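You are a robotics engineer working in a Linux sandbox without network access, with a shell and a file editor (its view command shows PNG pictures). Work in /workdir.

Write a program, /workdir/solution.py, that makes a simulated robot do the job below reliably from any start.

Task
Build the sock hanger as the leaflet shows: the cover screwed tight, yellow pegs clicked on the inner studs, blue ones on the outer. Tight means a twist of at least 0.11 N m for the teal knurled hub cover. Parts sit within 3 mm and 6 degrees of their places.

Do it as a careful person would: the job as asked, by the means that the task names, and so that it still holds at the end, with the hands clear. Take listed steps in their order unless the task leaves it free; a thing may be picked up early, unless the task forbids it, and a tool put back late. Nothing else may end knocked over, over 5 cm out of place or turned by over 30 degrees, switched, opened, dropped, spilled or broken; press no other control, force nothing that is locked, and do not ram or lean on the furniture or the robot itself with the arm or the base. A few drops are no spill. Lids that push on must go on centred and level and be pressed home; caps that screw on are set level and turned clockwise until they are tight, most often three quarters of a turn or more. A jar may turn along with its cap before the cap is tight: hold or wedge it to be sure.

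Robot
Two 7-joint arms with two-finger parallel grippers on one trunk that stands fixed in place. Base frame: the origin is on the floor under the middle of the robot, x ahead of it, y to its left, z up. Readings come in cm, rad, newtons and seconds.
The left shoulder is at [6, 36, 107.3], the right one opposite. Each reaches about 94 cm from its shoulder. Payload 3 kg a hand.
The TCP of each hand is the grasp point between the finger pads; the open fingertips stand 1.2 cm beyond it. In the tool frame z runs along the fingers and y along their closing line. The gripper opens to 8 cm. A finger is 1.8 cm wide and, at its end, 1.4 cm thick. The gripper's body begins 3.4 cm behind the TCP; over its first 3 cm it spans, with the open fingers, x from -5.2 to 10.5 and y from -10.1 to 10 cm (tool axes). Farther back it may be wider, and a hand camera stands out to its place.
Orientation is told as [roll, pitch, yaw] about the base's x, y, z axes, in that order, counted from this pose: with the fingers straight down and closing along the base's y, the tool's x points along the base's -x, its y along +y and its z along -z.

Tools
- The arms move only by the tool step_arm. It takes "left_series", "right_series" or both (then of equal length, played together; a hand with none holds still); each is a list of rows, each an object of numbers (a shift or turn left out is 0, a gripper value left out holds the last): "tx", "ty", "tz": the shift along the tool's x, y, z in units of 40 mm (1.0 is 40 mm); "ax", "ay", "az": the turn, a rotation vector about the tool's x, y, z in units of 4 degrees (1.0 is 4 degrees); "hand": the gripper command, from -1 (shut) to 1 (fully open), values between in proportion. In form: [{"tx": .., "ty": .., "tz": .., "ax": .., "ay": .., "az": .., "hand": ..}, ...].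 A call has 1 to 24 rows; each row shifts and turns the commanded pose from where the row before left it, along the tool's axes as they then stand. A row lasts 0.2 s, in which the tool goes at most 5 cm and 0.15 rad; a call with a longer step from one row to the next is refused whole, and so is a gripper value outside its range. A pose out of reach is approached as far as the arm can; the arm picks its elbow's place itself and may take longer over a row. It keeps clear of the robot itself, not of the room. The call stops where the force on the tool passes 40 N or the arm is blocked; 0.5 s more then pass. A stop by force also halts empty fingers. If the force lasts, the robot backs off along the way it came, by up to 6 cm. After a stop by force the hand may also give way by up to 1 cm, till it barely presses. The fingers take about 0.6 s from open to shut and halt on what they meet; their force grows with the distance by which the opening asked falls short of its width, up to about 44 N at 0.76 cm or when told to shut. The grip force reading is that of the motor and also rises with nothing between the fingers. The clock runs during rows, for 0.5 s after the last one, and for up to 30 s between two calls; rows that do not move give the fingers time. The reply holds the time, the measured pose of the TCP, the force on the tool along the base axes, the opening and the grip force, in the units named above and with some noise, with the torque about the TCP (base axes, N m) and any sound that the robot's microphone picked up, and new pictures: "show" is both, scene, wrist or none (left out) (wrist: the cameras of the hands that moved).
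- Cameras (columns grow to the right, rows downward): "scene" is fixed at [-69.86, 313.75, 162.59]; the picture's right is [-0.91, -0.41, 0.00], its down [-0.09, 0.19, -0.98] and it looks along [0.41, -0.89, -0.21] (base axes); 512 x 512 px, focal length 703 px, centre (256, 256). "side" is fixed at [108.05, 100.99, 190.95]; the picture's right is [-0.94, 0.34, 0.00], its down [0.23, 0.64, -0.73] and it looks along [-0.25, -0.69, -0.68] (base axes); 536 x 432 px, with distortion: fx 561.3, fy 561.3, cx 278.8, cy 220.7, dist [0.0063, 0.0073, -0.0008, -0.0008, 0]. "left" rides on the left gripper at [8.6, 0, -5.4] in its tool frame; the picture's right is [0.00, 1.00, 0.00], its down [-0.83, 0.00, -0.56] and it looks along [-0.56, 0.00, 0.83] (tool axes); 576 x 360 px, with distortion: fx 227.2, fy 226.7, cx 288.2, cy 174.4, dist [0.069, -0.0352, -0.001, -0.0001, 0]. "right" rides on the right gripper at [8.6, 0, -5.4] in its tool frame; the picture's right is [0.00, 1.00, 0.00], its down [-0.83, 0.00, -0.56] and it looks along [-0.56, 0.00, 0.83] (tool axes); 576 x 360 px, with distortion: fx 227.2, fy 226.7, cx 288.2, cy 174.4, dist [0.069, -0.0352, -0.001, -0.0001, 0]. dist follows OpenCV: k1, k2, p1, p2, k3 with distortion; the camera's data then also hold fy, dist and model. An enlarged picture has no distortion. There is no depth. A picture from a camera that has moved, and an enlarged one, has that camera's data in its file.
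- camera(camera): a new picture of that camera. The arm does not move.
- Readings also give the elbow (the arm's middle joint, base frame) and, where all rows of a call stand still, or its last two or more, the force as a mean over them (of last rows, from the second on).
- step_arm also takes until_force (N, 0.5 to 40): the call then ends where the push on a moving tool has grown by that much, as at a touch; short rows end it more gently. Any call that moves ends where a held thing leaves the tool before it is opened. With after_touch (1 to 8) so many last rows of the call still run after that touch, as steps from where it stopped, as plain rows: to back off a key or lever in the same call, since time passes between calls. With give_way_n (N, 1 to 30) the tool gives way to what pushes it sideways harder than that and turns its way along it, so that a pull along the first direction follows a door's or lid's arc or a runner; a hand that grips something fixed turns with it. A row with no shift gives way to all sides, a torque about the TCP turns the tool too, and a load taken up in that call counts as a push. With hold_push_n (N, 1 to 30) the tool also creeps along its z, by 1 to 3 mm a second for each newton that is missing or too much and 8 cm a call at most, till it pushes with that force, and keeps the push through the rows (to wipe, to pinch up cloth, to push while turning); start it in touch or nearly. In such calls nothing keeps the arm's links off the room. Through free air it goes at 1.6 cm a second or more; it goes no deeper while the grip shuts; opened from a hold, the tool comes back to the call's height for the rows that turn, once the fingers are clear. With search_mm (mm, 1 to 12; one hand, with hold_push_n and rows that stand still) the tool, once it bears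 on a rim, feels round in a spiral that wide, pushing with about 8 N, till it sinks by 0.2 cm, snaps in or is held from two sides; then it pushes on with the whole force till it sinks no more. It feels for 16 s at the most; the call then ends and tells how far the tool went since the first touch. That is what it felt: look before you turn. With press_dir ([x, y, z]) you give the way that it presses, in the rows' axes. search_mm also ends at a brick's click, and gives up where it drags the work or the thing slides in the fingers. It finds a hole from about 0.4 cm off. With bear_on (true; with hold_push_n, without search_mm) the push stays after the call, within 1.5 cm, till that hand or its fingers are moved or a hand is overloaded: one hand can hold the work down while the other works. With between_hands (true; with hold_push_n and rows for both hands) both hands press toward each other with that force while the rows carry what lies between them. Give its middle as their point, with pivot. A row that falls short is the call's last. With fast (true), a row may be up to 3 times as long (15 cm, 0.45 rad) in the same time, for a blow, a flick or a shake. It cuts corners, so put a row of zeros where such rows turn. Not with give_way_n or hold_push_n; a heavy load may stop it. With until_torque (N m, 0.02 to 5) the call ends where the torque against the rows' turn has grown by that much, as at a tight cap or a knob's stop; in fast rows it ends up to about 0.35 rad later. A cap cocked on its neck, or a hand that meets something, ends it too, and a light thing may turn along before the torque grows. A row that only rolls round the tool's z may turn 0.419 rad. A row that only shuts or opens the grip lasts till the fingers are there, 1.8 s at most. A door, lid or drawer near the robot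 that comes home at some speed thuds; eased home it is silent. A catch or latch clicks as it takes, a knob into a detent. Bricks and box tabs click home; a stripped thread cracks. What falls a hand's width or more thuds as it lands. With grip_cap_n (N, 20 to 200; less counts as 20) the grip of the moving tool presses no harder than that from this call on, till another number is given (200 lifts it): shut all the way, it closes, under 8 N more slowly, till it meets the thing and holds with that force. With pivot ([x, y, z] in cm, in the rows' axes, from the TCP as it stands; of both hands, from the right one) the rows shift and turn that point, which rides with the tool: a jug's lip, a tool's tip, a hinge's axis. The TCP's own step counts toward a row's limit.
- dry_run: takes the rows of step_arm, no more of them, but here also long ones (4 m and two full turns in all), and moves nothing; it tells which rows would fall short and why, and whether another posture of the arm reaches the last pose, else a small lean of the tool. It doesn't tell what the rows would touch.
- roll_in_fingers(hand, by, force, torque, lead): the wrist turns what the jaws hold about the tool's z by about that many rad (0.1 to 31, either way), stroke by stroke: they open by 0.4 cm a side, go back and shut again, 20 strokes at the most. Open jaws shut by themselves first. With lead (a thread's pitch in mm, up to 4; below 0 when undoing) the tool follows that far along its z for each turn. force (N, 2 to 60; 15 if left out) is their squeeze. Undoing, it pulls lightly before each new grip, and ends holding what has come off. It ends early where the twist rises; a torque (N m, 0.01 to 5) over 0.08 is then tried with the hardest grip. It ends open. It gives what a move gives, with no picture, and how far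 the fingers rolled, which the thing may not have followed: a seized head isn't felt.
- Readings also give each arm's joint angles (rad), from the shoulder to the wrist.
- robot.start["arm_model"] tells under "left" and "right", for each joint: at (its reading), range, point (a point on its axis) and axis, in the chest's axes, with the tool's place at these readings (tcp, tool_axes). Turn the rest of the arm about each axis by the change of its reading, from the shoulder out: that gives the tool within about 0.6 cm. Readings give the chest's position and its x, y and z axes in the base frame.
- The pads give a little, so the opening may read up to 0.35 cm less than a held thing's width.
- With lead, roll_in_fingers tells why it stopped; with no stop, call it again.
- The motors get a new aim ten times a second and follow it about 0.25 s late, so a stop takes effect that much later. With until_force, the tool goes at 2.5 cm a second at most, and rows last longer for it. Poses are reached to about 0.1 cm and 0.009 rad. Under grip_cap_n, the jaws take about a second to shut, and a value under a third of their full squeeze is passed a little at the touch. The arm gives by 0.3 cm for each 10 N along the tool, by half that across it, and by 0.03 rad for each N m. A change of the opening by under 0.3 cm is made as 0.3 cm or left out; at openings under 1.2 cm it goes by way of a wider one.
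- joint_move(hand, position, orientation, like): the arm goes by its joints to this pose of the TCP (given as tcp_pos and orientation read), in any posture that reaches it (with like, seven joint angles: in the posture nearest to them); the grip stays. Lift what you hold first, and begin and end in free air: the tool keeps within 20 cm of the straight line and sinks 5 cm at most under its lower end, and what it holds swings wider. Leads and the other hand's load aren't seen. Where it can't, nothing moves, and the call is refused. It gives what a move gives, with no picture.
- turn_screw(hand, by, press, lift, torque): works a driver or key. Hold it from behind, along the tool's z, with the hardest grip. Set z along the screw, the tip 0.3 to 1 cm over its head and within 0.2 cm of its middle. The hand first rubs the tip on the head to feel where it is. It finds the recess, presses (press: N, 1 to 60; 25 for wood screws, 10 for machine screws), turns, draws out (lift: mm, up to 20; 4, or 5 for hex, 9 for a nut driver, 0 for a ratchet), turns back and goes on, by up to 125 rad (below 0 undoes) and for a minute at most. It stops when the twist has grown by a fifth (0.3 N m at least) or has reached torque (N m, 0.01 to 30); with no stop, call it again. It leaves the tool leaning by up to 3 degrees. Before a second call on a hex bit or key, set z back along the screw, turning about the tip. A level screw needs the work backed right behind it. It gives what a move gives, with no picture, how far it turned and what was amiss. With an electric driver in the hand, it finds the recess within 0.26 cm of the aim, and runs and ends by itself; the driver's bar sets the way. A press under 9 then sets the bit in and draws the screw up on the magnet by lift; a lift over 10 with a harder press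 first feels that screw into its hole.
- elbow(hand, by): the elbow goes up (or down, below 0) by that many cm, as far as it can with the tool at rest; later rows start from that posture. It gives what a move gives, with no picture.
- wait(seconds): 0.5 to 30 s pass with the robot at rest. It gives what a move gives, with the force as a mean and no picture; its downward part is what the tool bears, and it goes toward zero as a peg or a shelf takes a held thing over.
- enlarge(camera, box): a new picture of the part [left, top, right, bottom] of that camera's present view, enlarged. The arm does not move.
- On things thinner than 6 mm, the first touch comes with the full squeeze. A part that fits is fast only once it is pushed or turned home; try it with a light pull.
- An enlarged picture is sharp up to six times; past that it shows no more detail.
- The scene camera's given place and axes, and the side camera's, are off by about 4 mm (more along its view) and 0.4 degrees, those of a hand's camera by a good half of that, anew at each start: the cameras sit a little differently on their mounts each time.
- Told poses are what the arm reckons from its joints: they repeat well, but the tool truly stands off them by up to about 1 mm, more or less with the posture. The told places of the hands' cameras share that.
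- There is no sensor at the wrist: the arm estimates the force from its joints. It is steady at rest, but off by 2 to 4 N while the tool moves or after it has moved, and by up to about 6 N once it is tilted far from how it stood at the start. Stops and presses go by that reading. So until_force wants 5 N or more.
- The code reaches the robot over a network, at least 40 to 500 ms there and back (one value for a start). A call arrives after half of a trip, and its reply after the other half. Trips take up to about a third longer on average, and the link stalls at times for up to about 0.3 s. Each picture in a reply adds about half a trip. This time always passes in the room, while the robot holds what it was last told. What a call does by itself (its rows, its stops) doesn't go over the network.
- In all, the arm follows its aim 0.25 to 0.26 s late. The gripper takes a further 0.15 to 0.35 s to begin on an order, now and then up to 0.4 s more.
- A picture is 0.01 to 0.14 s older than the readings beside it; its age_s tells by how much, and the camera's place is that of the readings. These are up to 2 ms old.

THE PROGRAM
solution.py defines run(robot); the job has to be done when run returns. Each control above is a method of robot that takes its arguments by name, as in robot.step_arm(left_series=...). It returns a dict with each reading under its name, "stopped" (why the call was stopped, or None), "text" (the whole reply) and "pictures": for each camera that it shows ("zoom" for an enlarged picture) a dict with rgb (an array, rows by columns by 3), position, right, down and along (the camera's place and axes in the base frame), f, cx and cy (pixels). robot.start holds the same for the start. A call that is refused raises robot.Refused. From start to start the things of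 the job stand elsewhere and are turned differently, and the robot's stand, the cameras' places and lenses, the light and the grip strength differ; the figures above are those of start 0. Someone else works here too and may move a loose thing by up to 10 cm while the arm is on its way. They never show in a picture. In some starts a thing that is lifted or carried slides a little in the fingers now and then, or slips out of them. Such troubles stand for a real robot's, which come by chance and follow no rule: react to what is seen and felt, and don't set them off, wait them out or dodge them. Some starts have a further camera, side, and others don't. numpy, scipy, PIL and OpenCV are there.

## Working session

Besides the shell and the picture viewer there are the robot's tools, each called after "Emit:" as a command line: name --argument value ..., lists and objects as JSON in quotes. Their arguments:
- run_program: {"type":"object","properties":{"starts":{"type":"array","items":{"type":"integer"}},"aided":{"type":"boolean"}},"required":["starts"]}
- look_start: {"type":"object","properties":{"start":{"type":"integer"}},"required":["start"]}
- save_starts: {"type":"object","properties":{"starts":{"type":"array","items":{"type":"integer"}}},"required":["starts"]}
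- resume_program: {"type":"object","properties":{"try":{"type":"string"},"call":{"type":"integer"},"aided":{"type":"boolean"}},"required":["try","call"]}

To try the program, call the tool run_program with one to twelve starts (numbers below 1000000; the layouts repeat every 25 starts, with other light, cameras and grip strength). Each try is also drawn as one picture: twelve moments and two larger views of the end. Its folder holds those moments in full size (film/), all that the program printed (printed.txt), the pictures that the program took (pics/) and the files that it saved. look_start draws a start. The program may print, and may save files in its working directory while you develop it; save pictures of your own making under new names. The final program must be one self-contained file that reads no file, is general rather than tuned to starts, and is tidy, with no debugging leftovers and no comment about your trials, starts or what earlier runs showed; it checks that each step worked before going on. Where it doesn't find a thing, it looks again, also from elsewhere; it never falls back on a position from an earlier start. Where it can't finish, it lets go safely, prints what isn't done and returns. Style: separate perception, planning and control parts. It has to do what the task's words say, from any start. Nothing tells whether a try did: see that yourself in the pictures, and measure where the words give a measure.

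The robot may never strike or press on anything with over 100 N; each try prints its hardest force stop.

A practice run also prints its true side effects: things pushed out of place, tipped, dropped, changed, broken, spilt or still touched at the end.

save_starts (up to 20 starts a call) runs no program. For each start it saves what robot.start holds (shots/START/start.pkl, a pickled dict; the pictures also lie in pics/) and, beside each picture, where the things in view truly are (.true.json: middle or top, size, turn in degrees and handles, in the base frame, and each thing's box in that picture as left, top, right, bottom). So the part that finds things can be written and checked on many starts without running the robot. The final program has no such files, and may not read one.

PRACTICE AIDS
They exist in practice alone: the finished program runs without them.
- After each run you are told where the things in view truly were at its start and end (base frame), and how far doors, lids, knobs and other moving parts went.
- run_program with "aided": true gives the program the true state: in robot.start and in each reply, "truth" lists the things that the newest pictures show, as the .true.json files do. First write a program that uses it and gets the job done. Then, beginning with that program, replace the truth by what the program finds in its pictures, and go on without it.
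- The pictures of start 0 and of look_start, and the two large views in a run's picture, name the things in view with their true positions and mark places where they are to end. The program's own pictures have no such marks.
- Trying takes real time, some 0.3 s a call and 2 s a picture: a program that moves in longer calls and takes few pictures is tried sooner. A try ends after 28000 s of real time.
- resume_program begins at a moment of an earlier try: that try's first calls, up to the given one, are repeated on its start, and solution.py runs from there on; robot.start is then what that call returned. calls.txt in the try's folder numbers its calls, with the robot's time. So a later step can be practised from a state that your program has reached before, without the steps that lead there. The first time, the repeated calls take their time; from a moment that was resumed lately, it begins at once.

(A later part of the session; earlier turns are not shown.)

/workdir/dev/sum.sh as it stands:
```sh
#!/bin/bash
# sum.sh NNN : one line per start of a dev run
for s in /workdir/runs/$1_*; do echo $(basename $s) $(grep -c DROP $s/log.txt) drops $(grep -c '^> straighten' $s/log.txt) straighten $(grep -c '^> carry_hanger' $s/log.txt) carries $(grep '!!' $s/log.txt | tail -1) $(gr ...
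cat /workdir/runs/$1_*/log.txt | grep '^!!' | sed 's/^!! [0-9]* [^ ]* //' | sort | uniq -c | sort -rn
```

```bash
cd /workdir && for s in 742 743; do echo ==== $s; awk '/^> check_pegs/{f=1} f' runs/035_start$s/log.txt | grep -v TRUTH | grep -v 'FIT.*s=0.[2-6]' | head -95 | cut -c1-200; done
```

```text
==== 742
> check_pegs 642 t=None 4
    643 t=1363.9 r20 p=[69.17 -4.91 88.06] a=[0.44 0.  ] F=[0.5 1.4 0.9] Mz=0.04 w=7.95 j=[ 0.5  0.7 -0.1  1.5  0.   0.9 -0. ] 
  FIT 644 rest peg s=0.98 n=410 at=[ 69.34  -1.8   75.49 -86.13] d=[ 0.02 -0.03  0.05 -0.36 -0.67  0.85]
  SEAT 644 yellow [ 0.02 -0.03  0.05 -0.36 -0.67  0.85]
  FIT 645 rest peg s=0.94 n=490 at=[ 69.64  -7.57  75.48 -87.09] d=[-0.01 -0.04  0.04  0.11 -0.03 -0.1 ]
  SEAT 645 blue [-0.01 -0.04  0.04  0.11 -0.03 -0.1 ]
> check_pegs 645 t=None 3
    646 t=1367.3 r2 p=[69.11 -4.94 93.99] a=[0.44 0.  ] F=[-0.3  1.   0. ] Mz=-0.1 w=7.95 j=[ 0.5  0.6 -0.1  1.5  0.   1.  -0. ] 
    647 t=1371.2 r14 p=[ 58.14 -64.   102.11] a=[0.89 0.  ] F=[-0.2  2.2 -0.3] Mz=0.04 w=7.95 j=[-0.2  0.2 -0.3  2.   0.1  1.  -1.4] 
    648 t=1375.2 l15 p=[58.78  1.09 88.25] a=[-0.57  0.  ] F=[1.3 0.6 1.5] Mz=-0.08 w=8.01 j=[ 0.1  0.6  0.5  1.9 -0.4  0.8  0.3] 
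  FIT 649 rest peg s=0.94 n=387 at=[  61.55    2.25   75.44 -151.69] d=[ 0.01  0.09  0.01 -0.07 -0.18 -3.78]
  SEAT 649 yellow [ 0.01  0.09  0.01 -0.07 -0.18 -3.78]
    650 t=1377.6 l2 p=[58.87  1.02 94.06] a=[-0.57 -0.  ] F=[ 0.2 -0.6  0.8] Mz=-0.07 w=8.01 j=[ 0.1  0.5  0.6  1.9 -0.3  0.9  0.2] 
    651 t=1381.6 l15 p=[ 57.84  64.01 102.17] a=[-0.89 -0.  ] F=[ 0.4 -1.3  0.5] Mz=-0.2 w=8.01 j=[-0.8  0.2  0.3  2.  -0.1  1.  -1.3] 
    652 t=1386.6 r16 p=[61.37  2.2  85.92] a=[ 2.07 -0.01] F=[0.1 0.7 0.4] Mz=-0.06 w=2.69 j=[ 0.5  0.6  0.1  1.7 -0.1  0.8 -1.4] 
> set_upright 652 t=1386.6  yellow
  FIT 653 rest peg s=0.93 n=513 at=[  61.54    2.27   75.52 -152.92] d=[ 0.    0.08  0.08  0.05  0.15 -5.  ]
  SEAT 653 yellow [ 0.    0.08  0.08  0.05  0.15 -5.  ]
    654 t=1391.8 r6 p=[61.44  2.31 80.15] a=[2.05 0.  ] F=[-0.5  1.4 -0.4] Mz=0.08 w=2.69 j=[ 0.5  0.8  0.1  1.7 -0.1  0.7 -1.4] 
    655 t=1393.5 r1 p=[61.44  2.3  80.16] a=[2.04 0.  ] F=[-1.2  1.2 -0.3] Mz=0.04 w=1.68 j=[ 0.5  0.8  0.1  1.7 -0.1  0.7 -1.4] 
    656 t=1395.1 r3 p=[61.5   2.29 80.15] a=[2.13 0.01] F=[-1.5  1.1 -0.3] Mz=0.01 w=1.68 j=[ 0.5  0.8  0.1  1.7 -0.1  0.7 -1.4] 
    657 t=1396.5 r1 p=[61.5   2.29 80.15] a=[2.13 0.01] F=[-1.8  1.1 -0.5] Mz=0.02 w=2.69 j=[ 0.5  0.8  0.1  1.7 -0.1  0.7 -1.4] 
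    658 t=1398.1 r2 p=[61.5   2.27 83.66] a=[2.13 0.  ] F=[-0.9  0.6  0.4] Mz=0.02 w=2.69 j=[ 0.5  0.7  0.1  1.7 -0.1  0.8 -1.4] 
  FIT 659 rest peg s=0.92 n=506 at=[  61.66    2.25   75.52 -147.63] d=[-0.09  0.15  0.08  0.09  1.65  0.29]
  SEAT 659 yellow [-0.09  0.15  0.08  0.09  1.65  0.29]
> inspect 659 t=None
    660 t=1402.3 r11 p=[64.79  7.09 91.71] a=[-3.14  0.6 ] F=[-0.7 -0.4 -0.5] Mz=0.14 w=7.98 j=[ 0.7  0.6 -0.   1.8 -0.9  0.4 -1.7] 
  COVER 661 s=0.86 [68.99  7.07 75.41] h 1.37
  HOOK 0.94
  HANGER 661 hub [68.99  7.07 74.04 32.52] skews [-0.6  0.2  0.1  0.1  1.   0.2] s [0.9  0.92 0.89 0.92 0.89 0.9 ]
> check_pegs 661 t=None 4
    662 t=1408.7 r20 p=[69.24 -4.86 88.14] a=[0.44 0.  ] F=[-0.8  2.   0.4] Mz=0.04 w=7.98 j=[ 0.6  0.7 -0.2  1.5  0.1  0.9 -0.1] 
  FIT 663 rest peg s=0.97 n=414 at=[ 69.49  -1.75  75.49 -85.74] d=[ 0.04  0.02  0.05 -0.29 -0.67  0.76]
  SEAT 663 yellow [ 0.04  0.02  0.05 -0.29 -0.67  0.76]
  FIT 664 rest peg s=0.95 n=485 at=[ 69.83  -7.52  75.49 -86.72] d=[ 0.02  0.01  0.05  0.18  0.   -0.22]
  SEAT 664 blue [ 0.02  0.01  0.05  0.18  0.   -0.22]
> check_pegs 664 t=None 3
    665 t=1412.1 r2 p=[69.3  -4.89 93.97] a=[0.45 0.  ] F=[-0.9  1.3  0.8] Mz=-0.07 w=7.98 j=[ 0.6  0.6 -0.2  1.5  0.1  1.  -0.1] 
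    666 t=1416.0 r14 p=[ 57.72 -63.99 101.81] a=[ 0.89 -0.  ] F=[-0.4  1.7 -0.2] Mz=-0.05 w=7.98 j=[ 0.   0.2 -0.6  2.   0.1  1.  -1.5] 
    667 t=1418.6 r0 p=[ 57.97 -64.   102.14] a=[0.89 0.  ] F=[0.2 1.8 0.2] Mz=0.03 w=7.98 j=[-0.7  0.2  0.3  2.  -0.1  1.  -1.3] 
    668 t=1422.7 l15 p=[58.95  1.04 87.73] a=[-0.57  0.  ] F=[-0.5  1.4  0.4] Mz=-0.01 w=8.01 j=[ 0.1  0.6  0.5  1.9 -0.4  0.8  0.3] 
  FIT 669 rest peg s=0.95 n=399 at=[  61.63    2.25   75.48 -147.08] d=[-0.    0.1   0.05  0.25  1.42  0.29]
  SEAT 669 yellow [-0.    0.1   0.05  0.25  1.42  0.29]
  FIT 670 rest peg s=0.94 n=477 at=[  56.74   -0.86   75.52 -147.06] d=[-0.01  0.09  0.08  0.26 -0.15  0.32]
  SEAT 670 blue [-0.01  0.09  0.08  0.26 -0.15  0.32]
> check_pegs 670 t=None 5
    671 t=1426.8 l5 p=[77.66  2.61 88.13] a=[-0.42 -0.  ] F=[0.2 0.6 0.7] Mz=-0.12 w=8.01 j=[ 0.2  1.1  0.4  0.9 -0.3  1.2  0.1] 
  FIT 672 rest peg s=0.94 n=383 at=[ 76.91   2.88  75.45 -52.19] d=[ 0.19  0.01  0.01 -0.35 -0.58  5.08]
  FIT 672 rest peg s=0.90 n=373 at=[ 76.97   2.9   75.44 -50.59] d=[ 0.21  0.02  0.    0.13 -0.63 -8.31]
  SEAT 672 yellow [  0.17  -0.09   0.01  -0.49  -0.47 -24.92]
    673 t=1435.1 l8 p=[76.93  2.93 85.73] a=[0.66 0.  ] F=[ 1.5 -0.2  2.9] Mz=-0.02 w=2.66 j=[ 0.3  1.   0.2  1.  -0.2  1.1  1.2] 
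> set_upright 673 t=1435.1  yellow
  FIT 674 rest peg s=0.95 n=492 at=[ 76.91   2.86  75.49 -52.4 ] d=[ 0.2  -0.    0.05 -0.04 -0.67  4.87]
  FIT 674 rest peg s=0.97 n=496 at=[ 76.91   2.87  75.49 -51.07] d=[ 0.19 -0.05  0.05 -0.11 -0.68 -8.8 ]
  SEAT 674 yellow [  0.17  -0.1    0.05  -0.2   -0.67 -23.8 ]
    675 t=1443.8 l6 p=[76.82  2.87 80.18] a=[0.67 0.  ] F=[-0.4 -0.4  1.5] Mz=-0.07 w=2.66 j=[ 0.3  1.1  0.2  1.  -0.2  1.   1.2] 
    676 t=1445.4 l1 p=[76.85  2.87 80.22] a=[0.67 0.  ] F=[-0.1 -0.7  1.7] Mz=-0.02 w=1.68 j=[ 0.3  1.1  0.2  1.  -0.2  1.   1.2] 
    677 t=1449.4 l15 p=[76.9   2.87 80.22] a=[1.1 0. ] F=[ 1.6 -2.   0.8] Mz=-0.01 w=1.68 j=[ 0.4  1.1  0.1  1.  -0.2  1.   1.6] 
    678 t=1450.8 l1 p=[76.9   2.86 80.22] a=[1.1 0. ] F=[ 1.2 -2.   0.5] Mz=-0.04 w=2.69 j=[ 0.4  1.1  0.1  1.  -0.2  1.   1.6] 
    679 t=1452.3 l2 p=[76.84  2.88 83.69] a=[1.1 0. ] F=[-0.6 -1.2  0.8] Mz=-0.01 w=2.69 j=[ 0.4  1.1  0.1  1.  -0.1  1.1  1.6] 
  FIT 680 rest peg s=0.96 n=503 at=[ 76.87   2.88  75.49 -27.56] d=[ 0.13 -0.11  0.06 -0.05  0.3  -0.29]
  SEAT 680 yellow [ 0.13 -0.11  0.06 -0.05  0.3  -0.29]
> inspect 680 t=None
    681 t=1455.2 l4 p=[76.91  2.99 94.03] a=[1.1 0. ] F=[0.9 0.  0.8] Mz=-0.25 w=2.69 j=[ 0.4  0.9  0.1  1.  -0.1  1.2  1.6] 
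    682 t=1459.2 l15 p=[ 58.3   64.05 101.99] a=[-0.9  -0.01] F=[-0.2  0.   2. ] Mz=-0.18 w=2.69 j=[-0.6  0.2  0.2  2.  -0.   1.  -1.4] 
    683 t=1464.4 r17 p=[65.2   6.99 91.7 ] a=[3.14 0.61] F=[-1.3  0.2  0.3] Mz=0.04 w=7.98 j=[ 0.2  0.7  0.6  1.7 -1.3  0.7 -1.6] 
  COVER 684 s=0.92 [68.98  7.08 75.42] h 1.382
  HOOK 0.95
  HANGER 684 hub [68.98  7.08 74.04 32.62] skews [-0.5  0.5  0.3  0.2  1.   0.4] s [0.89 0.85 0.86 0.92 0.91 0.91]
> check_pegs 684 t=None 4
    685 t=1471.4 r20 p=[69.18 -4.67 88.04] a=[0.45 0.  ] F=[0.2 0.3 0.7] Mz=-0.03 w=7.98 j=[ 0.1  0.8  0.4  1.5 -0.4  0.9  0.2] 
  FIT 686 rest peg s=0.96 n=413 at=[ 69.47  -1.73  75.48 -85.58] d=[ 0.03 -0.02  0.04 -0.29 -0.61  0.8 ]
  SEAT 686 yellow [ 0.03 -0.02  0.04 -0.29 -0.61  0.8 ]
  FIT 687 rest peg s=0.95 n=496 at=[ 69.83  -7.5   75.47 -86.63] d=[ 0.   -0.02  0.03  0.12  0.01 -0.24]
  SEAT 687 blue [ 0.   -0.02  0.03  0.12  0.01 -0.24]
> check_pegs 687 t=None 3
    688 t=1474.8 r2 p=[69.19 -4.65 94.  ] a=[0.45 0.  ] F=[0.4 0.3 0.6] Mz=-0.02 w=7.98 j=[ 0.1  0.7  0.5  1.5 -0.3  1.   0.2] 
    689 t=1478.6 r14 p=[ 57.79 -64.06 101.88] a=[ 0.89 -0.  ] F=[-0.1  1.6  0.6] Mz=-0.04 w=7.98 j=[-0.8  0.2  0.3  2.  -0.1  1.  -1.4] 
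    690 t=1482.7 l15 p=[58.49  1.17 87.91] a=[-0.57  0.  ] F=[0.2 0.6 0.7] Mz=-0.18 w=7.95 j=[ 0.2  0.5  0.4  1.9 -0.3  0.8  0.2] 
  FIT 691 rest peg s=0.96 n=411 at=[  61.62    2.23   75.48 -146.81] d=[0.02 0.1  0.04 0.23 1.35 0.41]
  SEAT 691 yellow [0.02 0.1  0.04 0.23 1.35 0.41]
  FIT 692 rest peg s=0.96 n=470 at=[  56.74   -0.91   75.52 -146.71] d=[ 0.02  0.09  0.08  0.27 -0.14  0.52]
  SEAT 692 blue [ 0.02  0.09  0.08  0.27 -0.14  0.52]
> check_pegs 692 t=None 5
    693 t=1486.8 l5 p=[77.7   2.46 88.01] a=[-0.43  0.  ] F=[ 0.5 -0.1  1.4] Mz=-0.06 w=7.95 j=[ 0.3  1.1  0.3  0.9 -0.3  1.2  0.1] 
  FIT 694 rest peg s=0.73 n=263 at=[ 76.85   2.89  75.45 -26.6 ] d=[ 0.11 -0.14  0.01  0.19  0.57  0.41]
  FIT 694 rest peg s=0.78 n=373 at=[ 76.84   2.92  75.48 -31.39] d=[ 0.12 -0.09  0.04 -0.12  0.64 10.62]
  FIT 694 rest peg s=0.73 n=263 at=[ 76.85   2.89  75.45 -26.6 ] d=[ 0.11 -0.14  0.01  0.19  0.57  0.41]
  SEAT 694 yellow [ 0.09 -0.12  0.04 -0.03  0.65 -4.38]
    695 t=1495.5 l11 p=[76.87  2.91 85.73] a=[1.03 0.  ] F=[0.3 0.  2.5] Mz=-0.15 w=2.69 j=[ 0.4  1.1  0.1  1.  -0.1  1.1  1.5] 
> set_upright 695 t=1495.5  yellow
  FIT 696 rest peg s=0.96 n=494 at=[ 76.89   2.87  75.47 -27.97] d=[ 0.15 -0.14  0.03 -0.11  0.39 -0.96]
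  SEAT 696 yellow [ 0.15 -0.14  0.03 -0.11  0.39 -0.96]
> inspect 696 t=None
    697 t=1498.3 l3 p=[76.72  2.97 94.01] a=[1.01 0.  ] F=[-0.3 -1.2  1.7] Mz=-0.13 w=2.69 j=[ 0.4  1.   0.1  0.9 -0.1  1.3  1.5] 
==== 743
> check_pegs 641 t=None 4
    642 t=1345.1 r20 p=[63.54 -2.97 88.  ] a=[0.5 0. ] F=[-2.3 -0.2  0.8] Mz=0.01 w=7.99 j=[ 0.3  0.6  0.2  1.7 -0.2  0.8  0.1] 
  FIT 643 rest peg s=0.97 n=408 at=[ 64.18   0.17  75.34 -94.5 ] d=[ 0.01 -0.04  0.02 -0.36  0.05  0.66]
  SEAT 643 yellow [ 0.01 -0.04  0.02 -0.36  0.05  0.66]
  FIT 644 rest peg s=0.86 n=358 at=[63.71 -5.64 75.3  -7.16] d=[ 0.03 -0.03 -0.02  0.08  0.32 13.  ]
  FIT 644 rest peg s=0.83 n=354 at=[63.72 -5.62 75.31 -5.96] d=[ 0.03 -0.02 -0.01  0.28  0.18 -0.8 ]
  SEAT 644 blue [ 0.04  0.02 -0.02 -0.14  0.34 88.  ]
    645 t=1352.3 r3 p=[63.57 -2.95 93.99] a=[0.51 0.01] F=[-1.5 -1.5 -0.9] Mz=0.03 w=7.99 j=[ 0.3  0.5  0.2  1.7 -0.1  0.9  0.1] 
    646 t=1356.0 r14 p=[ 57.8  -64.03 101.89] a=[ 0.89 -0.  ] F=[-1.5 -0.3  0. ] Mz=-0.05 w=7.99 j=[-0.4  0.2 -0.1  2.   0.   1.  -1.4] 
    647 t=1360.2 l16 p=[64.2  -5.64 85.25] a=[-1.69  0.  ] F=[-1.2  0.2 -0.5] Mz=-0.02 w=2.69 j=[ 0.4  0.8  0.3  1.5 -0.3  0.9 -0.9] 
> set_upright 647 t=1360.2  blue
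  FIT 648 rest peg s=0.85 n=493 at=[ 63.88  -5.63  75.33 176.48] d=[ -0.17   0.06   0.01  -0.91   0.1  -13.36]
  FIT 648 rest peg s=0.93 n=504 at=[63.88 -5.62 75.38 -6.5 ] d=[ 0.18  0.04  0.06  0.57  0.03 13.66]
  FIT 648 rest peg s=0.90 n=494 at=[63.88 -5.62 75.38 -5.4 ] d=[ 0.18 -0.    0.06  0.63 -0.01 -0.24]
  SEAT 648 blue [ 0.    0.18  0.06  0.48  0.41 88.66]
    649 t=1367.9 l5 p=[63.93 -5.65 80.1 ] a=[-1.68  0.01] F=[-0.9  2.   1.1] Mz=0.02 w=2.69 j=[ 0.4  0.9  0.3  1.5 -0.3  0.8 -0.9] 
    650 t=1369.5 l1 p=[63.93 -5.63 80.1 ] a=[-1.68  0.01] F=[-0.9  2.4  1.4] Mz=0.03 w=1.68 j=[ 0.4  0.9  0.3  1.5 -0.3  0.8 -0.9] 
    651 t=1375.2 l24 p=[63.9  -5.66 80.11] a=[-2.4   0.01] F=[-0.8 -0.7  1.6] Mz=-0.02 w=1.68 j=[ 0.3  0.9  0.4  1.5 -0.5  0.8 -1.5] 
    652 t=1381.0 l24 p=[63.92 -5.66 80.12] a=[-3.11  0.01] F=[-2.9 -0.4  1. ] Mz=0.03 w=1.68 j=[ 0.2  1.   0.5  1.5 -0.6  0.9 -2.2] 
    653 t=1382.8 l4 p=[63.91 -5.66 80.13] a=[3.06 0.01] F=[-4.   0.  -0.8] Mz=-0.05 w=1.68 j=[ 0.2  1.   0.6  1.5 -0.6  0.9 -2.3] 
    654 t=1384.3 l1 p=[63.91 -5.66 80.13] a=[3.05 0.01] F=[-3.4  0.  -0.4] Mz=-0.07 w=2.69 j=[ 0.2  1.   0.6  1.5 -0.6  0.9 -2.3] 
    655 t=1385.8 l2 p=[63.91 -5.62 83.64] a=[3.05 0.01] F=[-1.2 -0.5  0.8] Mz=-0.11 w=2.69 j=[ 0.2  0.9  0.6  1.5 -0.6  0.9 -2.3] 
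  FIT 656 rest peg s=0.91 n=506 at=[ 63.84  -5.59  75.4  -95.37] d=[-0.03  0.14  0.08 -0.26  0.4  -0.21]
  SEAT 656 blue [-0.03  0.14  0.08 -0.26  0.4  -0.21]
> inspect 656 t=None
    657 t=1388.6 l4 p=[63.93 -5.61 93.93] a=[3.05 0.01] F=[-2.5  0.2  0.5] Mz=-0.16 w=2.69 j=[ 0.1  0.8  0.7  1.5 -0.5  1.1 -2.3] 
    658 t=1393.0 l17 p=[ 57.74  63.91 102.28] a=[-0.88  0.01] F=[-1.9  0.9 -0.1] Mz=-0.08 w=2.69 j=[-0.6  0.2  0.1  2.  -0.   1.  -1.4] 
    659 t=1398.1 r17 p=[61.    8.92 91.81] a=[3.14 0.6 ] F=[-3.4 -1.6  0.2] Mz=0.06 w=7.99 j=[ 0.4  0.6  0.3  1.8 -1.1  0.6 -1.5] 
  COVER 660 s=0.88 [65.02  9.   75.3 ] h 1.384
  HOOK 0.95
  HANGER 660 hub [65.02  9.   73.92 25.15] skews [-0.1  0.8 -0.   0.2 -0.8  0.3] s [0.89 0.9  0.91 0.92 0.84 0.92]
> check_pegs 660 t=None 4
    661 t=1405.0 r20 p=[63.43 -2.79 87.84] a=[0.51 0.  ] F=[-0.4 -1.2  0.9] Mz=0.01 w=7.99 j=[ 0.3  0.6  0.2  1.7 -0.2  0.8  0.1] 
  FIT 662 rest peg s=0.97 n=408 at=[ 64.12   0.25  75.34 -95.14] d=[-0.   -0.07  0.02 -0.44 -0.01  0.5 ]
  SEAT 662 yellow [-0.   -0.07  0.02 -0.44 -0.01  0.5 ]
  FIT 663 rest peg s=0.92 n=447 at=[ 63.58  -5.51  75.37 -95.03] d=[-0.02 -0.04  0.05  0.    0.49  0.61]
  SEAT 663 blue [-0.02 -0.04  0.05  0.    0.49  0.61]
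> check_pegs 663 t=None 5
    664 t=1408.4 r3 p=[63.54 -2.75 94.05] a=[0.51 0.01] F=[-1.5 -1.4 -0.5] Mz=-0.13 w=7.99 j=[ 0.3  0.5  0.2  1.7 -0.1  0.9  0.1] 
    665 t=1412.2 r14 p=[ 57.9  -63.98 101.95] a=[ 0.89 -0.  ] F=[-1.5 -0.1 -0.1] Mz=-0.03 w=7.99 j=[-0.4  0.2 -0.1  2.   0.   1.  -1.4] 
    666 t=1416.9 l15 p=[74.43  2.79 88.27] a=[-0.44 -0.01] F=[-0.3  0.1  0.3] Mz=0.03 w=7.99 j=[ 0.2  0.9  0.3  1.2 -0.3  1.1  0.1] 
  FIT 667 rest peg s=0.72 n=249 at=[ 72.26   3.9   75.3  -33.85] d=[ 0.06 -0.08 -0.02  1.36  0.15  0.71]
  FIT 667 rest peg s=0.72 n=249 at=[ 72.26   3.9   75.3  -33.85] d=[ 0.06 -0.08 -0.02  1.36  0.15  0.71]
  SEAT 667 yellow [ 0.06 -0.08 -0.02  1.36  0.15  0.71]
  FIT 668 rest peg s=0.92 n=428 at=[  77.04    0.71   75.37 -105.75] d=[-0.01  0.    0.06 -0.17 -0.06  3.8 ]
  FIT 668 rest peg s=0.88 n=436 at=[  77.07    0.7    75.33 -103.7 ] d=[ 0.    0.04  0.01 -0.1  -0.01 -9.15]
  FIT 668 rest peg s=0.87 n=460 at=[77.05  0.7  75.35 71.34] d=[-0.   -0.02  0.04  0.12  0.05 15.9 ]
  SEAT 668 blue [ -0.     0.01   0.06  -0.18   0.06 -71.2 ]
    669 t=1429.6 l2 p=[77.02  0.61 85.5 ] a=[-0.27 -0.09] F=[-2.3  0.1 -1. ] Mz=-0.05 w=2.71 j=[ 0.3  1.   0.3  1.1 -0.3  1.   0.3] 
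> set_upright 669 t=1429.6  blue
  FIT 670 rest peg s=0.92 n=520 at=[  77.04    0.74   75.39 -105.71] d=[-0.03  0.    0.07  0.01 -0.09  3.84]
  FIT 670 rest peg s=0.92 n=499 at=[  77.04    0.74   75.4  -104.71] d=[ -0.03   0.01   0.08   0.02  -0.1  -10.16]
  FIT 670 rest peg s=0.76 n=459 at=[77.07  0.68 75.31 69.5 ] d=[-0.   -0.05 -0.    0.09  0.37 14.05]
  SEAT 670 blue [ -0.01   0.03   0.07  -0.05  -0.08 -71.16]
    671 t=1437.1 l5 p=[77.06  0.67 80.13] a=[-0.27 -0.1 ] F=[-2.1 -0.5  1.1] Mz=0.27 w=2.71 j=[ 0.3  1.1  0.2  1.1 -0.3  0.9  0.3] 
    672 t=1438.7 l1 p=[77.07  0.69 80.15] a=[-0.27 -0.1 ] F=[-1.8 -0.4  1.3] Mz=0.24 w=1.68 j=[ 0.3  1.1  0.2  1.1 -0.3  0.9  0.3] 
    673 t=1444.5 l24 p=[77.09  0.68 80.15] a=[ 0.43 -0.1 ] F=[-1.6 -0.8 -0.2] Mz=0.26 w=1.68 j=[ 0.4  1.1  0.1  1.  -0.2  1.   1. ] 
    674 t=1449.0 l18 p=[77.08  0.62 80.15] a=[ 0.97 -0.1 ] F=[-1.3  0.5  0.8] Mz=0.02 w=1.68 j=[ 0.5  1.2  0.   0.9 -0.1  1.1  1.5] 
    675 t=1450.4 l1 p=[77.07  0.64 80.1 ] a=[ 0.97 -0.1 ] F=[-1.3 -0.5  0.5] Mz=0.07 w=2.69 j=[ 0.5  1.2  0.   0.9 -0.1  1.1  1.5] 
    676 t=1451.8 l2 p=[77.08  0.66 83.57] a=[ 0.97 -0.1 ] F=[-0.9 -0.6 -0.6] Mz=0.0 w=2.69 j=[ 0.5  1.1  0.   0.9 -0.1  1.1  1.5] 
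  FIT 677 rest peg s=0.91 n=503 at=[ 77.03   0.66  75.37 -33.94] d=[ 0.02 -0.04  0.06  0.02 -0.37  0.61]
  SEAT 677 blue [ 0.02 -0.04  0.06  0.02 -0.37  0.61]
> inspect 677 t=None
    678 t=1454.5 l4 p=[77.17  0.72 93.93] a=[ 0.97 -0.1 ] F=[-1.1  0.9 -0.2] Mz=-0.01 w=2.69 j=[ 0.5  1.  -0.   0.9 -0.1  1.3  1.5] 
    679 t=1458.5 l15 p=[ 58.03  63.95 102.21] a=[-0.9  0. ] F=[-0.8 -1.4 -0.4] Mz=-0.01 w=2.69 j=[-0.5  0.2 -0.   2.  -0.   1.  -1.4] 
    680 t=1463.6 r17 p=[60.76  9.03 91.89] a=[3.14 0.6 ] F=[-2.9 -1.3  0.6] Mz=0.09 w=7.99 j=[ 0.4  0.6  0.3  1.8 -1.1  0.6 -1.6] 
  COVER 681 s=0.86 [64.95  9.01 75.29] h 1.376
  HOOK 0.95
  HANGER 681 hub [64.95  9.01 73.92 25.15] skews [ 0.   0.9  0.1  0.3 -0.7  0.5] s [0.9  0.88 0.9  0.92 0.92 0.9 ]
> check_pegs 681 t=None 4
    682 t=1470.5 r20 p=[63.41 -2.9  87.95] a=[ 0.51 -0.  ] F=[-1.8 -1.   1. ] Mz=-0.02 w=7.99 j=[ 0.4  0.6  0.2  1.8 -0.1  0.8  0.1] 
  FIT 683 rest peg s=0.97 n=408 at=[ 64.06   0.25  75.34 -95.17] d=[ 0.01 -0.08  0.02 -0.36  0.07  0.34]
  SEAT 683 yellow [ 0.01 -0.08  0.02 -0.36  0.07  0.34]
  FIT 684 rest peg s=0.92 n=447 at=[ 63.52  -5.51  75.37 -95.  ] d=[-0.01 -0.06  0.06 -0.02  0.46  0.51]
  SEAT 684 blue [-0.01 -0.06  0.06 -0.02  0.46  0.51]
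> check_pegs 684 t=None 5
    685 t=1473.9 r3 p=[63.36 -2.91 93.95] a=[0.51 0.  ] F=[-1.1 -1.7  0.3] Mz=0.02 w=7.99 j=[ 0.4  0.5  0.2  1.7 -0.1  0.9  0.1] 
    686 t=1477.7 r14 p=[ 58.29 -64.04 102.15] a=[ 0.9 -0. ] F=[0.1 0.2 0.1] Mz=0.09 w=7.99 j=[-0.3  0.2 -0.2  2.   0.   1.  -1.4] 
    687 t=1481.6 l15 p=[74.23  2.61 88.2 ] a=[-0.44 -0.  ] F=[-1.   0.6 -0.2] Mz=-0.24 w=7.97 j=[ 0.3  0.9  0.2  1.2 -0.2  1.1  0.1] 
  SEAT 688 yellow [ 0.   -0.13  0.08 -0.63  0.37 -7.07]
    689 t=1490.8 l10 p=[72.1   3.95 85.53] a=[0.85 0.01] F=[-2.2 -0.3  0. ] Mz=-0.01 w=2.74 j=[ 0.5  0.8 -0.   1.4  0.   0.9  1.3] 
> set_upright 689 t=1490.8  yellow
  FIT 690 rest peg s=0.93 n=467 at=[ 72.24   3.96  75.34 -35.3 ] d=[ 0.08 -0.03  0.03  0.04  0.01 -0.93]
  SEAT 690 yellow [ 0.08 -0.03  0.03  0.04  0.01 -0.93]
> inspect 690 t=None
    691 t=1493.3 l3 p=[72.17  3.98 93.96] a=[0.85 0.01] F=[-0.1 -0.4 -0.9] Mz=-0.03 w=2.74 j=[ 0.5  0.7 -0.   1.3  0.   1.1  1.3] 
    692 t=1497.8 l14 p=[ 58.08  63.8  102.22] a=[-0.89 -0.  ] F=[-3.7 -0.4 -0.6] Mz=-0.03 w=2.74 j=[-0.3  0.2 -0.2  2.   0.   1.  -1.4] 
    693 t=1502.9 r17 p=[60.9   9.   91.74] a=[-3.14  0.6 ] F=[-2.9 -1.2  1.2] Mz=0.08 w=7.99 j=[ 0.4  0.6  0.3  1.8 -1.1  0.6 -1.6] 
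  COVER 694 s=0.84 [64.95  8.99 75.3 ] h 1.381
  HOOK 0.95
  HANGER 694 hub [64.95  8.99 73.92 25.15] skews [-0.   0.9  0.2  0.3 -0.8  0.3] s [0.92 0.9  0.9  0.92 0.91 0.88]
> check_pegs 694 t=None 4
    695 t=1509.9 r20 p=[63.31 -2.84 87.96] a=[0.51 0.  ] F=[-0.8 -1.5  1.5] Mz=0.01 w=7.99 j=[ 0.4  0.6  0.2  1.8 -0.1  0.8  0.1] 
  FIT 696 rest peg s=0.97 n=404 at=[ 64.07   0.25  75.33 -95.06] d=[-0.01 -0.06  0.01 -0.35  0.05  0.57]
  SEAT 696 yellow [-0.01 -0.06  0.01 -0.35  0.05  0.57]
```

```bash
cd /workdir && dev/sum.sh 031 | head -12; grep -h SNAP runs/035_*/log.txt | awk '{print $3,$4}' | sort | uniq -c; grep -h SNAP runs/035_*/log.txt | awk '$3=="True"{print $5}' | sort -n | sed -n '1,3p;60p;$p'; grep -h -B9 -A1 'SNAP.*False' runs/035_*/log.txt | cut -c1-170 | head -60
```

```text
031_start717 5 drops 5 straighten 5 carries !! 702 1294.3 The sock hanger is built. skews [-0.4 0.3 -0.4 0.1 0.3 -0.4]
031_start718 5 drops 4 straighten 6 carries !! 738 1252.9 The sock hanger is built. skews [-0.5 -0.3 0.2 -0. 0.9 0.7]
031_start719 5 drops 1 straighten 5 carries !! 700 1238.1 The sock hanger is built. skews [-0.3 0.3 -0.7 -0.3 -0.5 0.2]
031_start720 4 drops 6 straighten 6 carries !! 896 1566.3 The sock hanger is built. skews [-0.6 0.6 -0.4 0.4 -0.3 0.4]
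031_start722 5 drops 4 straighten 7 carries !! 790 1462.1 The sock hanger is built. skews [-0.1 0.3 -0. -0.7 -0.1 0.1]
031_start723 5 drops 6 straighten 7 carries !! 907 1756.3 The sock hanger is built. skews [-0.1 0.1 0.8 0.7 0.2 0.5]
031_start724 5 drops 9 straighten 7 carries !! 1061 2241.6 The sock hanger is built. skews [ 0.3 0.8 -0.2 -0.1 0.7 0.6]
031_start728 5 drops 6 straighten 5 carries !! 835 1414.8 The sock hanger is built. skews [ 0.7 0.4 0.7 -0.3 -0.3 0.5]
031_start731 5 drops 5 straighten 4 carries !! 827 1448.7 The sock hanger is built. skews [ 0.3 0.2 1. 0.7 0.1 -0.2]
031_start733 3 drops 7 straighten 5 carries !! 710 1547.2 The sock hanger is built. skews [0.1 0.3 0.4 0.9 0.7 0.1]
031_start737 2 drops 4 straighten 6 carries !! 626 1133.3 The sock hanger is built. skews [-0.6 0.4 -0.6 -0.8 0.3 0.1]
031_start740 5 drops 5 straighten 6 carries !! 812 1450.6 The sock hanger is built. skews [-0.3 0.1 0.8 0. -0.6 -0.7]
     65 False 0
    120 True 1
-0.35
-0.28
-0.22
-0.05
0.64
    311 t=654.9 r8 p=[71.73 -5.28 80.9 ] a=[-2.66 -0.01] F=[ 0.2 -2.5 15.4] Mz=0.17 w=1.7 j=[ 0.1  1.   0.5  1.4 -0.5  0.9 -2.9] 
    312 t=656.1 r2 p=[71.81 -5.24 80.88] a=[-2.66 -0.01] F=[ 0.2 -2.4 18.4] Mz=0.1 w=1.7 j=[ 0.1  1.   0.5  1.4 -0.5  0.9 -2.9] 
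    313 t=657.3 r2 p=[71.84 -5.23 80.87] a=[-2.66 -0.01] F=[ 0.8 -2.  20. ] Mz=0.1 w=1.7 j=[ 0.1  1.   0.5  1.4 -0.5  0.9 -2.9] 
    314 t=658.5 r2 p=[71.91 -5.19 80.87] a=[-2.66 -0.  ] F=[ 1.1 -2.1 21.2] Mz=0.02 w=1.7 j=[ 0.1  1.   0.5  1.4 -0.5  0.9 -2.9] 
    315 t=659.8 r2 p=[71.95 -5.17 80.84] a=[-2.66 -0.  ] F=[ 2.1 -1.6 23.8] Mz=0.06 w=1.7 j=[ 0.1  1.   0.5  1.4 -0.5  0.9 -2.9] 
    316 t=661.0 r2 p=[72.   -5.12 80.8 ] a=[-2.66 -0.  ] F=[ 2.3 -1.3 24.9] Mz=0.02 w=1.7 j=[ 0.1  1.   0.5  1.4 -0.5  0.9 -2.9] 
    317 t=662.1 r2 p=[72.04 -5.1  80.78] a=[-2.66  0.  ] F=[ 2.8 -0.9 26.7] Mz=0.0 w=1.7 j=[ 0.1  1.   0.5  1.4 -0.5  0.9 -2.9] 
    318 t=664.0 r5 p=[71.58 -5.36 80.79] a=[-2.66 -0.01] F=[ 2.9 -1.7 -0.9] Mz=0.04 w=1.7 j=[ 0.1  1.   0.5  1.4 -0.5  0.9 -2.9] 
    319 t=665.2 r2 p=[71.69 -5.36 82.41] a=[-2.66 -0.01] F=[ 1.9 -2.8 -1.3] Mz=0.13 w=1.7 j=[ 0.   0.9  0.5  1.4 -0.5  1.  -2.9] 
  SNAP 319 False 0 2.23
  TRUTH 320 hub [71.1, -0.7, 75.3] -125.0 arms 63:+3.0 123:+3.0 184:+4.0 243:+3.0 303:+3.0 358:-2.0
--
    322 t=667.7 r2 p=[71.03 -6.18 81.34] a=[-2.74  0.11] F=[ 1.9 -1.9  1.4] Mz=0.17 w=1.7 j=[ 0.   0.9  0.5  1.6 -0.6  0.7 -2.8] 
    323 t=668.9 r2 p=[71.07 -6.25 81.35] a=[-2.74  0.11] F=[ 1.5 -1.6  1.6] Mz=0.04 w=1.7 j=[ 0.   0.9  0.5  1.6 -0.6  0.7 -2.8] 
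    324 t=671.3 r8 p=[71.33 -6.21 80.87] a=[-2.74  0.11] F=[-0.9 -4.1 19.8] Mz=0.12 w=1.7 j=[ 0.   0.9  0.5  1.6 -0.6  0.7 -2.8] 
    325 t=672.5 r2 p=[71.4  -6.18 80.87] a=[-2.74  0.11] F=[-0.7 -4.1 21.4] Mz=0.12 w=1.7 j=[ 0.   0.9  0.5  1.5 -0.6  0.7 -2.8] 
    326 t=673.7 r2 p=[71.43 -6.17 80.86] a=[-2.74  0.12] F=[ 0.  -3.8 24.4] Mz=0.12 w=1.7 j=[ 0.   0.9  0.5  1.5 -0.6  0.7 -2.8] 
    327 t=674.9 r2 p=[71.5  -6.16 80.83] a=[-2.74  0.12] F=[ 0.2 -4.1 25.3] Mz=0.14 w=1.7 j=[ 0.   0.9  0.5  1.5 -0.6  0.7 -2.8] 
    328 t=676.1 r2 p=[71.51 -6.14 80.82] a=[-2.74  0.12] F=[ 1.4 -4.6 27.2] Mz=0.13 w=1.7 j=[ 0.   0.9  0.5  1.5 -0.6  0.7 -2.8] 
    329 t=677.9 r5 p=[71.17 -6.22 80.85] a=[-2.74  0.11] F=[ 1.4 -1.1  0.7] Mz=0.13 w=1.7 j=[ 0.   0.9  0.5  1.6 -0.6  0.7 -2.8] 
    330 t=679.1 r2 p=[71.06 -6.24 82.29] a=[-2.74  0.11] F=[ 0.7 -0.2 -0.8] Mz=0.0 w=1.7 j=[ 0.   0.9  0.5  1.6 -0.6  0.7 -2.8] 
  SNAP 330 False 0 2.14
  TRUTH 331 hub [71.0, -0.7, 75.3] -125.0 arms 63:+3.0 122:+2.0 183:+3.0 243:+3.0 303:+3.0 357:-3.0
--
  FIT 332 rest arm s=0.97 n=495 at=[ 68.44  -0.79  73.87 -68.33] d=[-0.29 -0.02 -0.01  0.    0.   -1.83]
    333 t=681.6 r2 p=[70.48 -5.9  81.35] a=[-2.77  0.18] F=[ 2.  -0.7  0.1] Mz=0.09 w=1.7 j=[ 0.   0.8  0.5  1.6 -0.6  0.6 -2.7] 
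    334 t=684.0 r8 p=[70.64 -5.73 80.81] a=[-2.77  0.19] F=[-1.6 -2.5 19. ] Mz=-0.1 w=1.7 j=[ 0.   0.9  0.5  1.6 -0.6  0.6 -2.7] 
    335 t=685.2 r2 p=[70.68 -5.72 80.81] a=[-2.77  0.19] F=[-2.3 -1.8 20.9] Mz=-0.11 w=1.7 j=[ 0.   0.9  0.5  1.6 -0.6  0.6 -2.7] 
    336 t=686.5 r2 p=[70.69 -5.72 80.81] a=[-2.77  0.19] F=[-1.4 -1.2 22.2] Mz=-0.09 w=1.7 j=[ 0.   0.9  0.5  1.6 -0.6  0.6 -2.7] 
    337 t=687.6 r2 p=[70.71 -5.65 80.79] a=[-2.77  0.19] F=[-2.2 -1.5 25.2] Mz=-0.18 w=1.7 j=[ 0.   0.9  0.5  1.6 -0.6  0.6 -2.7] 
    338 t=688.9 r2 p=[70.75 -5.61 80.77] a=[-2.77  0.2 ] F=[-1.  -1.  26.4] Mz=-0.04 w=1.7 j=[ 0.   0.9  0.5  1.6 -0.6  0.6 -2.7] 
    339 t=690.7 r5 p=[70.5  -5.87 80.78] a=[-2.77  0.18] F=[2.4 1.3 0.1] Mz=0.07 w=1.74 j=[ 0.   0.9  0.5  1.6 -0.6  0.6 -2.7] 
    340 t=692.0 r2 p=[70.46 -5.94 82.18] a=[-2.77  0.18] F=[ 0.6 -1.5 -1.8] Mz=-0.06 w=1.7 j=[ 0.   0.8  0.5  1.6 -0.6  0.6 -2.7] 
  SNAP 340 False 0 2.11
  TRUTH 341 hub [70.9, -0.9, 75.3] -126.0 arms 63:+3.0 123:+3.0 184:+4.0 244:+4.0 304:+4.0 356:-4.0
--
    344 t=695.7 r2 p=[70.59 -6.5  81.22] a=[-2.8   0.22] F=[-0.4 -1.7 -2.8] Mz=0.12 w=1.7 j=[ 0.   0.8  0.4  1.7 -0.6  0.5 -2.7] 
    345 t=698.1 r8 p=[70.72 -6.41 80.78] a=[-2.8   0.23] F=[-2.2 -4.1 15.6] Mz=0.18 w=1.7 j=[ 0.   0.8  0.4  1.7 -0.6  0.5 -2.6] 
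    346 t=699.4 r2 p=[70.8  -6.43 80.78] a=[-2.8   0.23] F=[-1.7 -4.  18.6] Mz=0.2 w=1.7 j=[ 0.   0.8  0.4  1.7 -0.6  0.5 -2.6] 
    347 t=700.6 r2 p=[70.87 -6.39 80.77] a=[-2.8   0.23] F=[-1.7 -3.9 20.2] Mz=0.17 w=1.7 j=[ 0.   0.8  0.4  1.7 -0.6  0.5 -2.6] 
    348 t=701.8 r2 p=[70.88 -6.36 80.76] a=[-2.8   0.24] F=[-0.7 -4.7 23.4] Mz=0.16 w=1.7 j=[ 0.   0.8  0.4  1.7 -0.7  0.5 -2.6] 
    349 t=703.0 r2 p=[70.94 -6.35 80.72] a=[-2.8   0.24] F=[-0.2 -3.4 24.5] Mz=0.22 w=1.7 j=[ 0.   0.8  0.4  1.7 -0.7  0.5 -2.6] 
    350 t=704.2 r2 p=[70.98 -6.33 80.68] a=[-2.8   0.24] F=[ 0.9 -3.8 27.8] Mz=0.22 w=1.7 j=[ 0.   0.8  0.4  1.7 -0.7  0.5 -2.6] 
    351 t=706.0 r5 p=[70.65 -6.45 80.74] a=[-2.8   0.23] F=[ 1.4 -0.2  0.8] Mz=0.13 w=1.7 j=[ 0.   0.8  0.4  1.7 -0.6  0.5 -2.6] 
    352 t=707.4 r2 p=[70.56 -6.57 82.17] a=[-2.81  0.23] F=[ 0.2 -0.3 -2.8] Mz=0.13 w=1.7 j=[ 0.   0.8  0.4  1.7 -0.6  0.5 -2.6] 
  SNAP 352 False 0 2.12
  TRUTH 353 hub [70.7, -1.0, 75.3] -127.0 arms 63:+3.0 123:+3.0 184:+4.0 244:+4.0 304:+4.0 355:-5.0
--
  MISAIM 458 0.36
    459 t=883.4 r2 p=[ 63.04 -12.44  81.44] a=[-0.27 -0.02] F=[ 1.6  0.3 -0.4] Mz=-0.01 w=1.7 j=[ 0.7  0.6 -0.4  2.   0.3  0.6  0.4] 
    460 t=884.7 r2 p=[ 62.94 -12.44  81.43] a=[-0.27 -0.02] F=[ 1.8 -0.4  0.1] Mz=-0.04 w=1.7 j=[ 0.7  0.6 -0.4  2.   0.3  0.6  0.4] 
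    461 t=887.1 r8 p=[ 63.15 -12.4   80.93] a=[-0.26 -0.03] F=[-2.  -3.6 20.7] Mz=0.22 w=1.7 j=[ 0.7  0.6 -0.3  2.   0.3  0.6  0.4] 
    462 t=888.3 r2 p=[ 63.19 -12.39  80.92] a=[-0.26 -0.03] F=[-0.8 -3.2 24.2] Mz=0.13 w=1.7 j=[ 0.7  0.6 -0.3  2.   0.3  0.6  0.4] 
    463 t=889.5 r2 p=[ 63.23 -12.35  80.89] a=[-0.27 -0.03] F=[-1.4 -3.6 26. ] Mz=0.14 w=1.7 j=[ 0.7  0.6 -0.3  2.   0.3  0.6  0.4] 
    464 t=890.7 r2 p=[ 63.3  -12.36  80.87] a=[-0.27 -0.03] F=[-1.5 -3.7 27.7] Mz=0.07 w=1.7 j=[ 0.7  0.6 -0.3  2.   0.3  0.6  0.4] 
    465 t=892.4 r4 p=[ 62.98 -12.41  80.93] a=[-0.27 -0.03] F=[ 3.2 -0.3  2.2] Mz=0.04 w=1.7 j=[ 0.7  0.6 -0.3  2.   0.3  0.6  0.4] 
    466 t=893.6 r2 p=[ 62.92 -12.42  82.31] a=[-0.28 -0.02] F=[ 1.5 -0.2 -1.9] Mz=0.06 w=1.7 j=[ 0.7  0.6 -0.4  2.   0.3  0.6  0.5] 
  SNAP 466 False 0 2.11
  TRUTH 467 hub [68.3, -2.2, 75.3] -162.0 arms 60:+0.0 122:+2.0 183:+3.0 244:+4.0 303:+3.0 356:-4.0
--
```

```bash
cd /workdir && grep -H '^!!' runs/035_*/log.txt | grep -v built | cut -c1-150
```

```text
runs/035_start741/log.txt:!! 108 None Looking the table over again: the arm part is not where it was.
runs/035_start741/log.txt:!! 153 None Looking the table over again: no arm part is to be seen.
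runs/035_start741/log.txt:!! 171 None Looking the table over again: no arm part is to be seen.
runs/035_start742/log.txt:!! 1260 3069.2 Not done: the last check.
runs/035_start743/log.txt:!! 1396 3343.1 Not done: the last check.
runs/035_start744/log.txt:!! 100 179.7 Looking the table over again: the arm part is not in the jaws.
runs/035_start744/log.txt:!! 440 None Looking the table over again: the yellow part has shifted in the jaws.
runs/035_start744/log.txt:!! 584 None Looking the table over again: the blue part is not where it was.
runs/035_start744/log.txt:!! 646 1076.5 Looking the table over again: the blue part cannot be brought to its place.
runs/035_start744/log.txt:!! 755 1266.3 Looking the table over again: the hub part is not in the jaws.
runs/035_start745/log.txt:!! 108 226.5 Looking the table over again: the arm part is not in the jaws.
runs/035_start745/log.txt:!! 154 326.4 Looking the table over again: the arm part is not in the jaws.
runs/035_start745/log.txt:!! 274 605.8 Looking the table over again: the yellow part is not in the jaws.
runs/035_start745/log.txt:!! 298 671.0 Looking the table over again: the yellow part is not in the jaws.
runs/035_start747/log.txt:!! 111 186.2 Looking the table over again: the arm part is not in the jaws.
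runs/035_start747/log.txt:!! 157 269.4 Looking the table over again: the arm part is not in the jaws.
runs/035_start748/log.txt:!! 147 None Looking the table over again: the cover part is not where it was.
runs/035_start755/log.txt:!! 13 None Looking the table over again: the hub part is not where it was.
```

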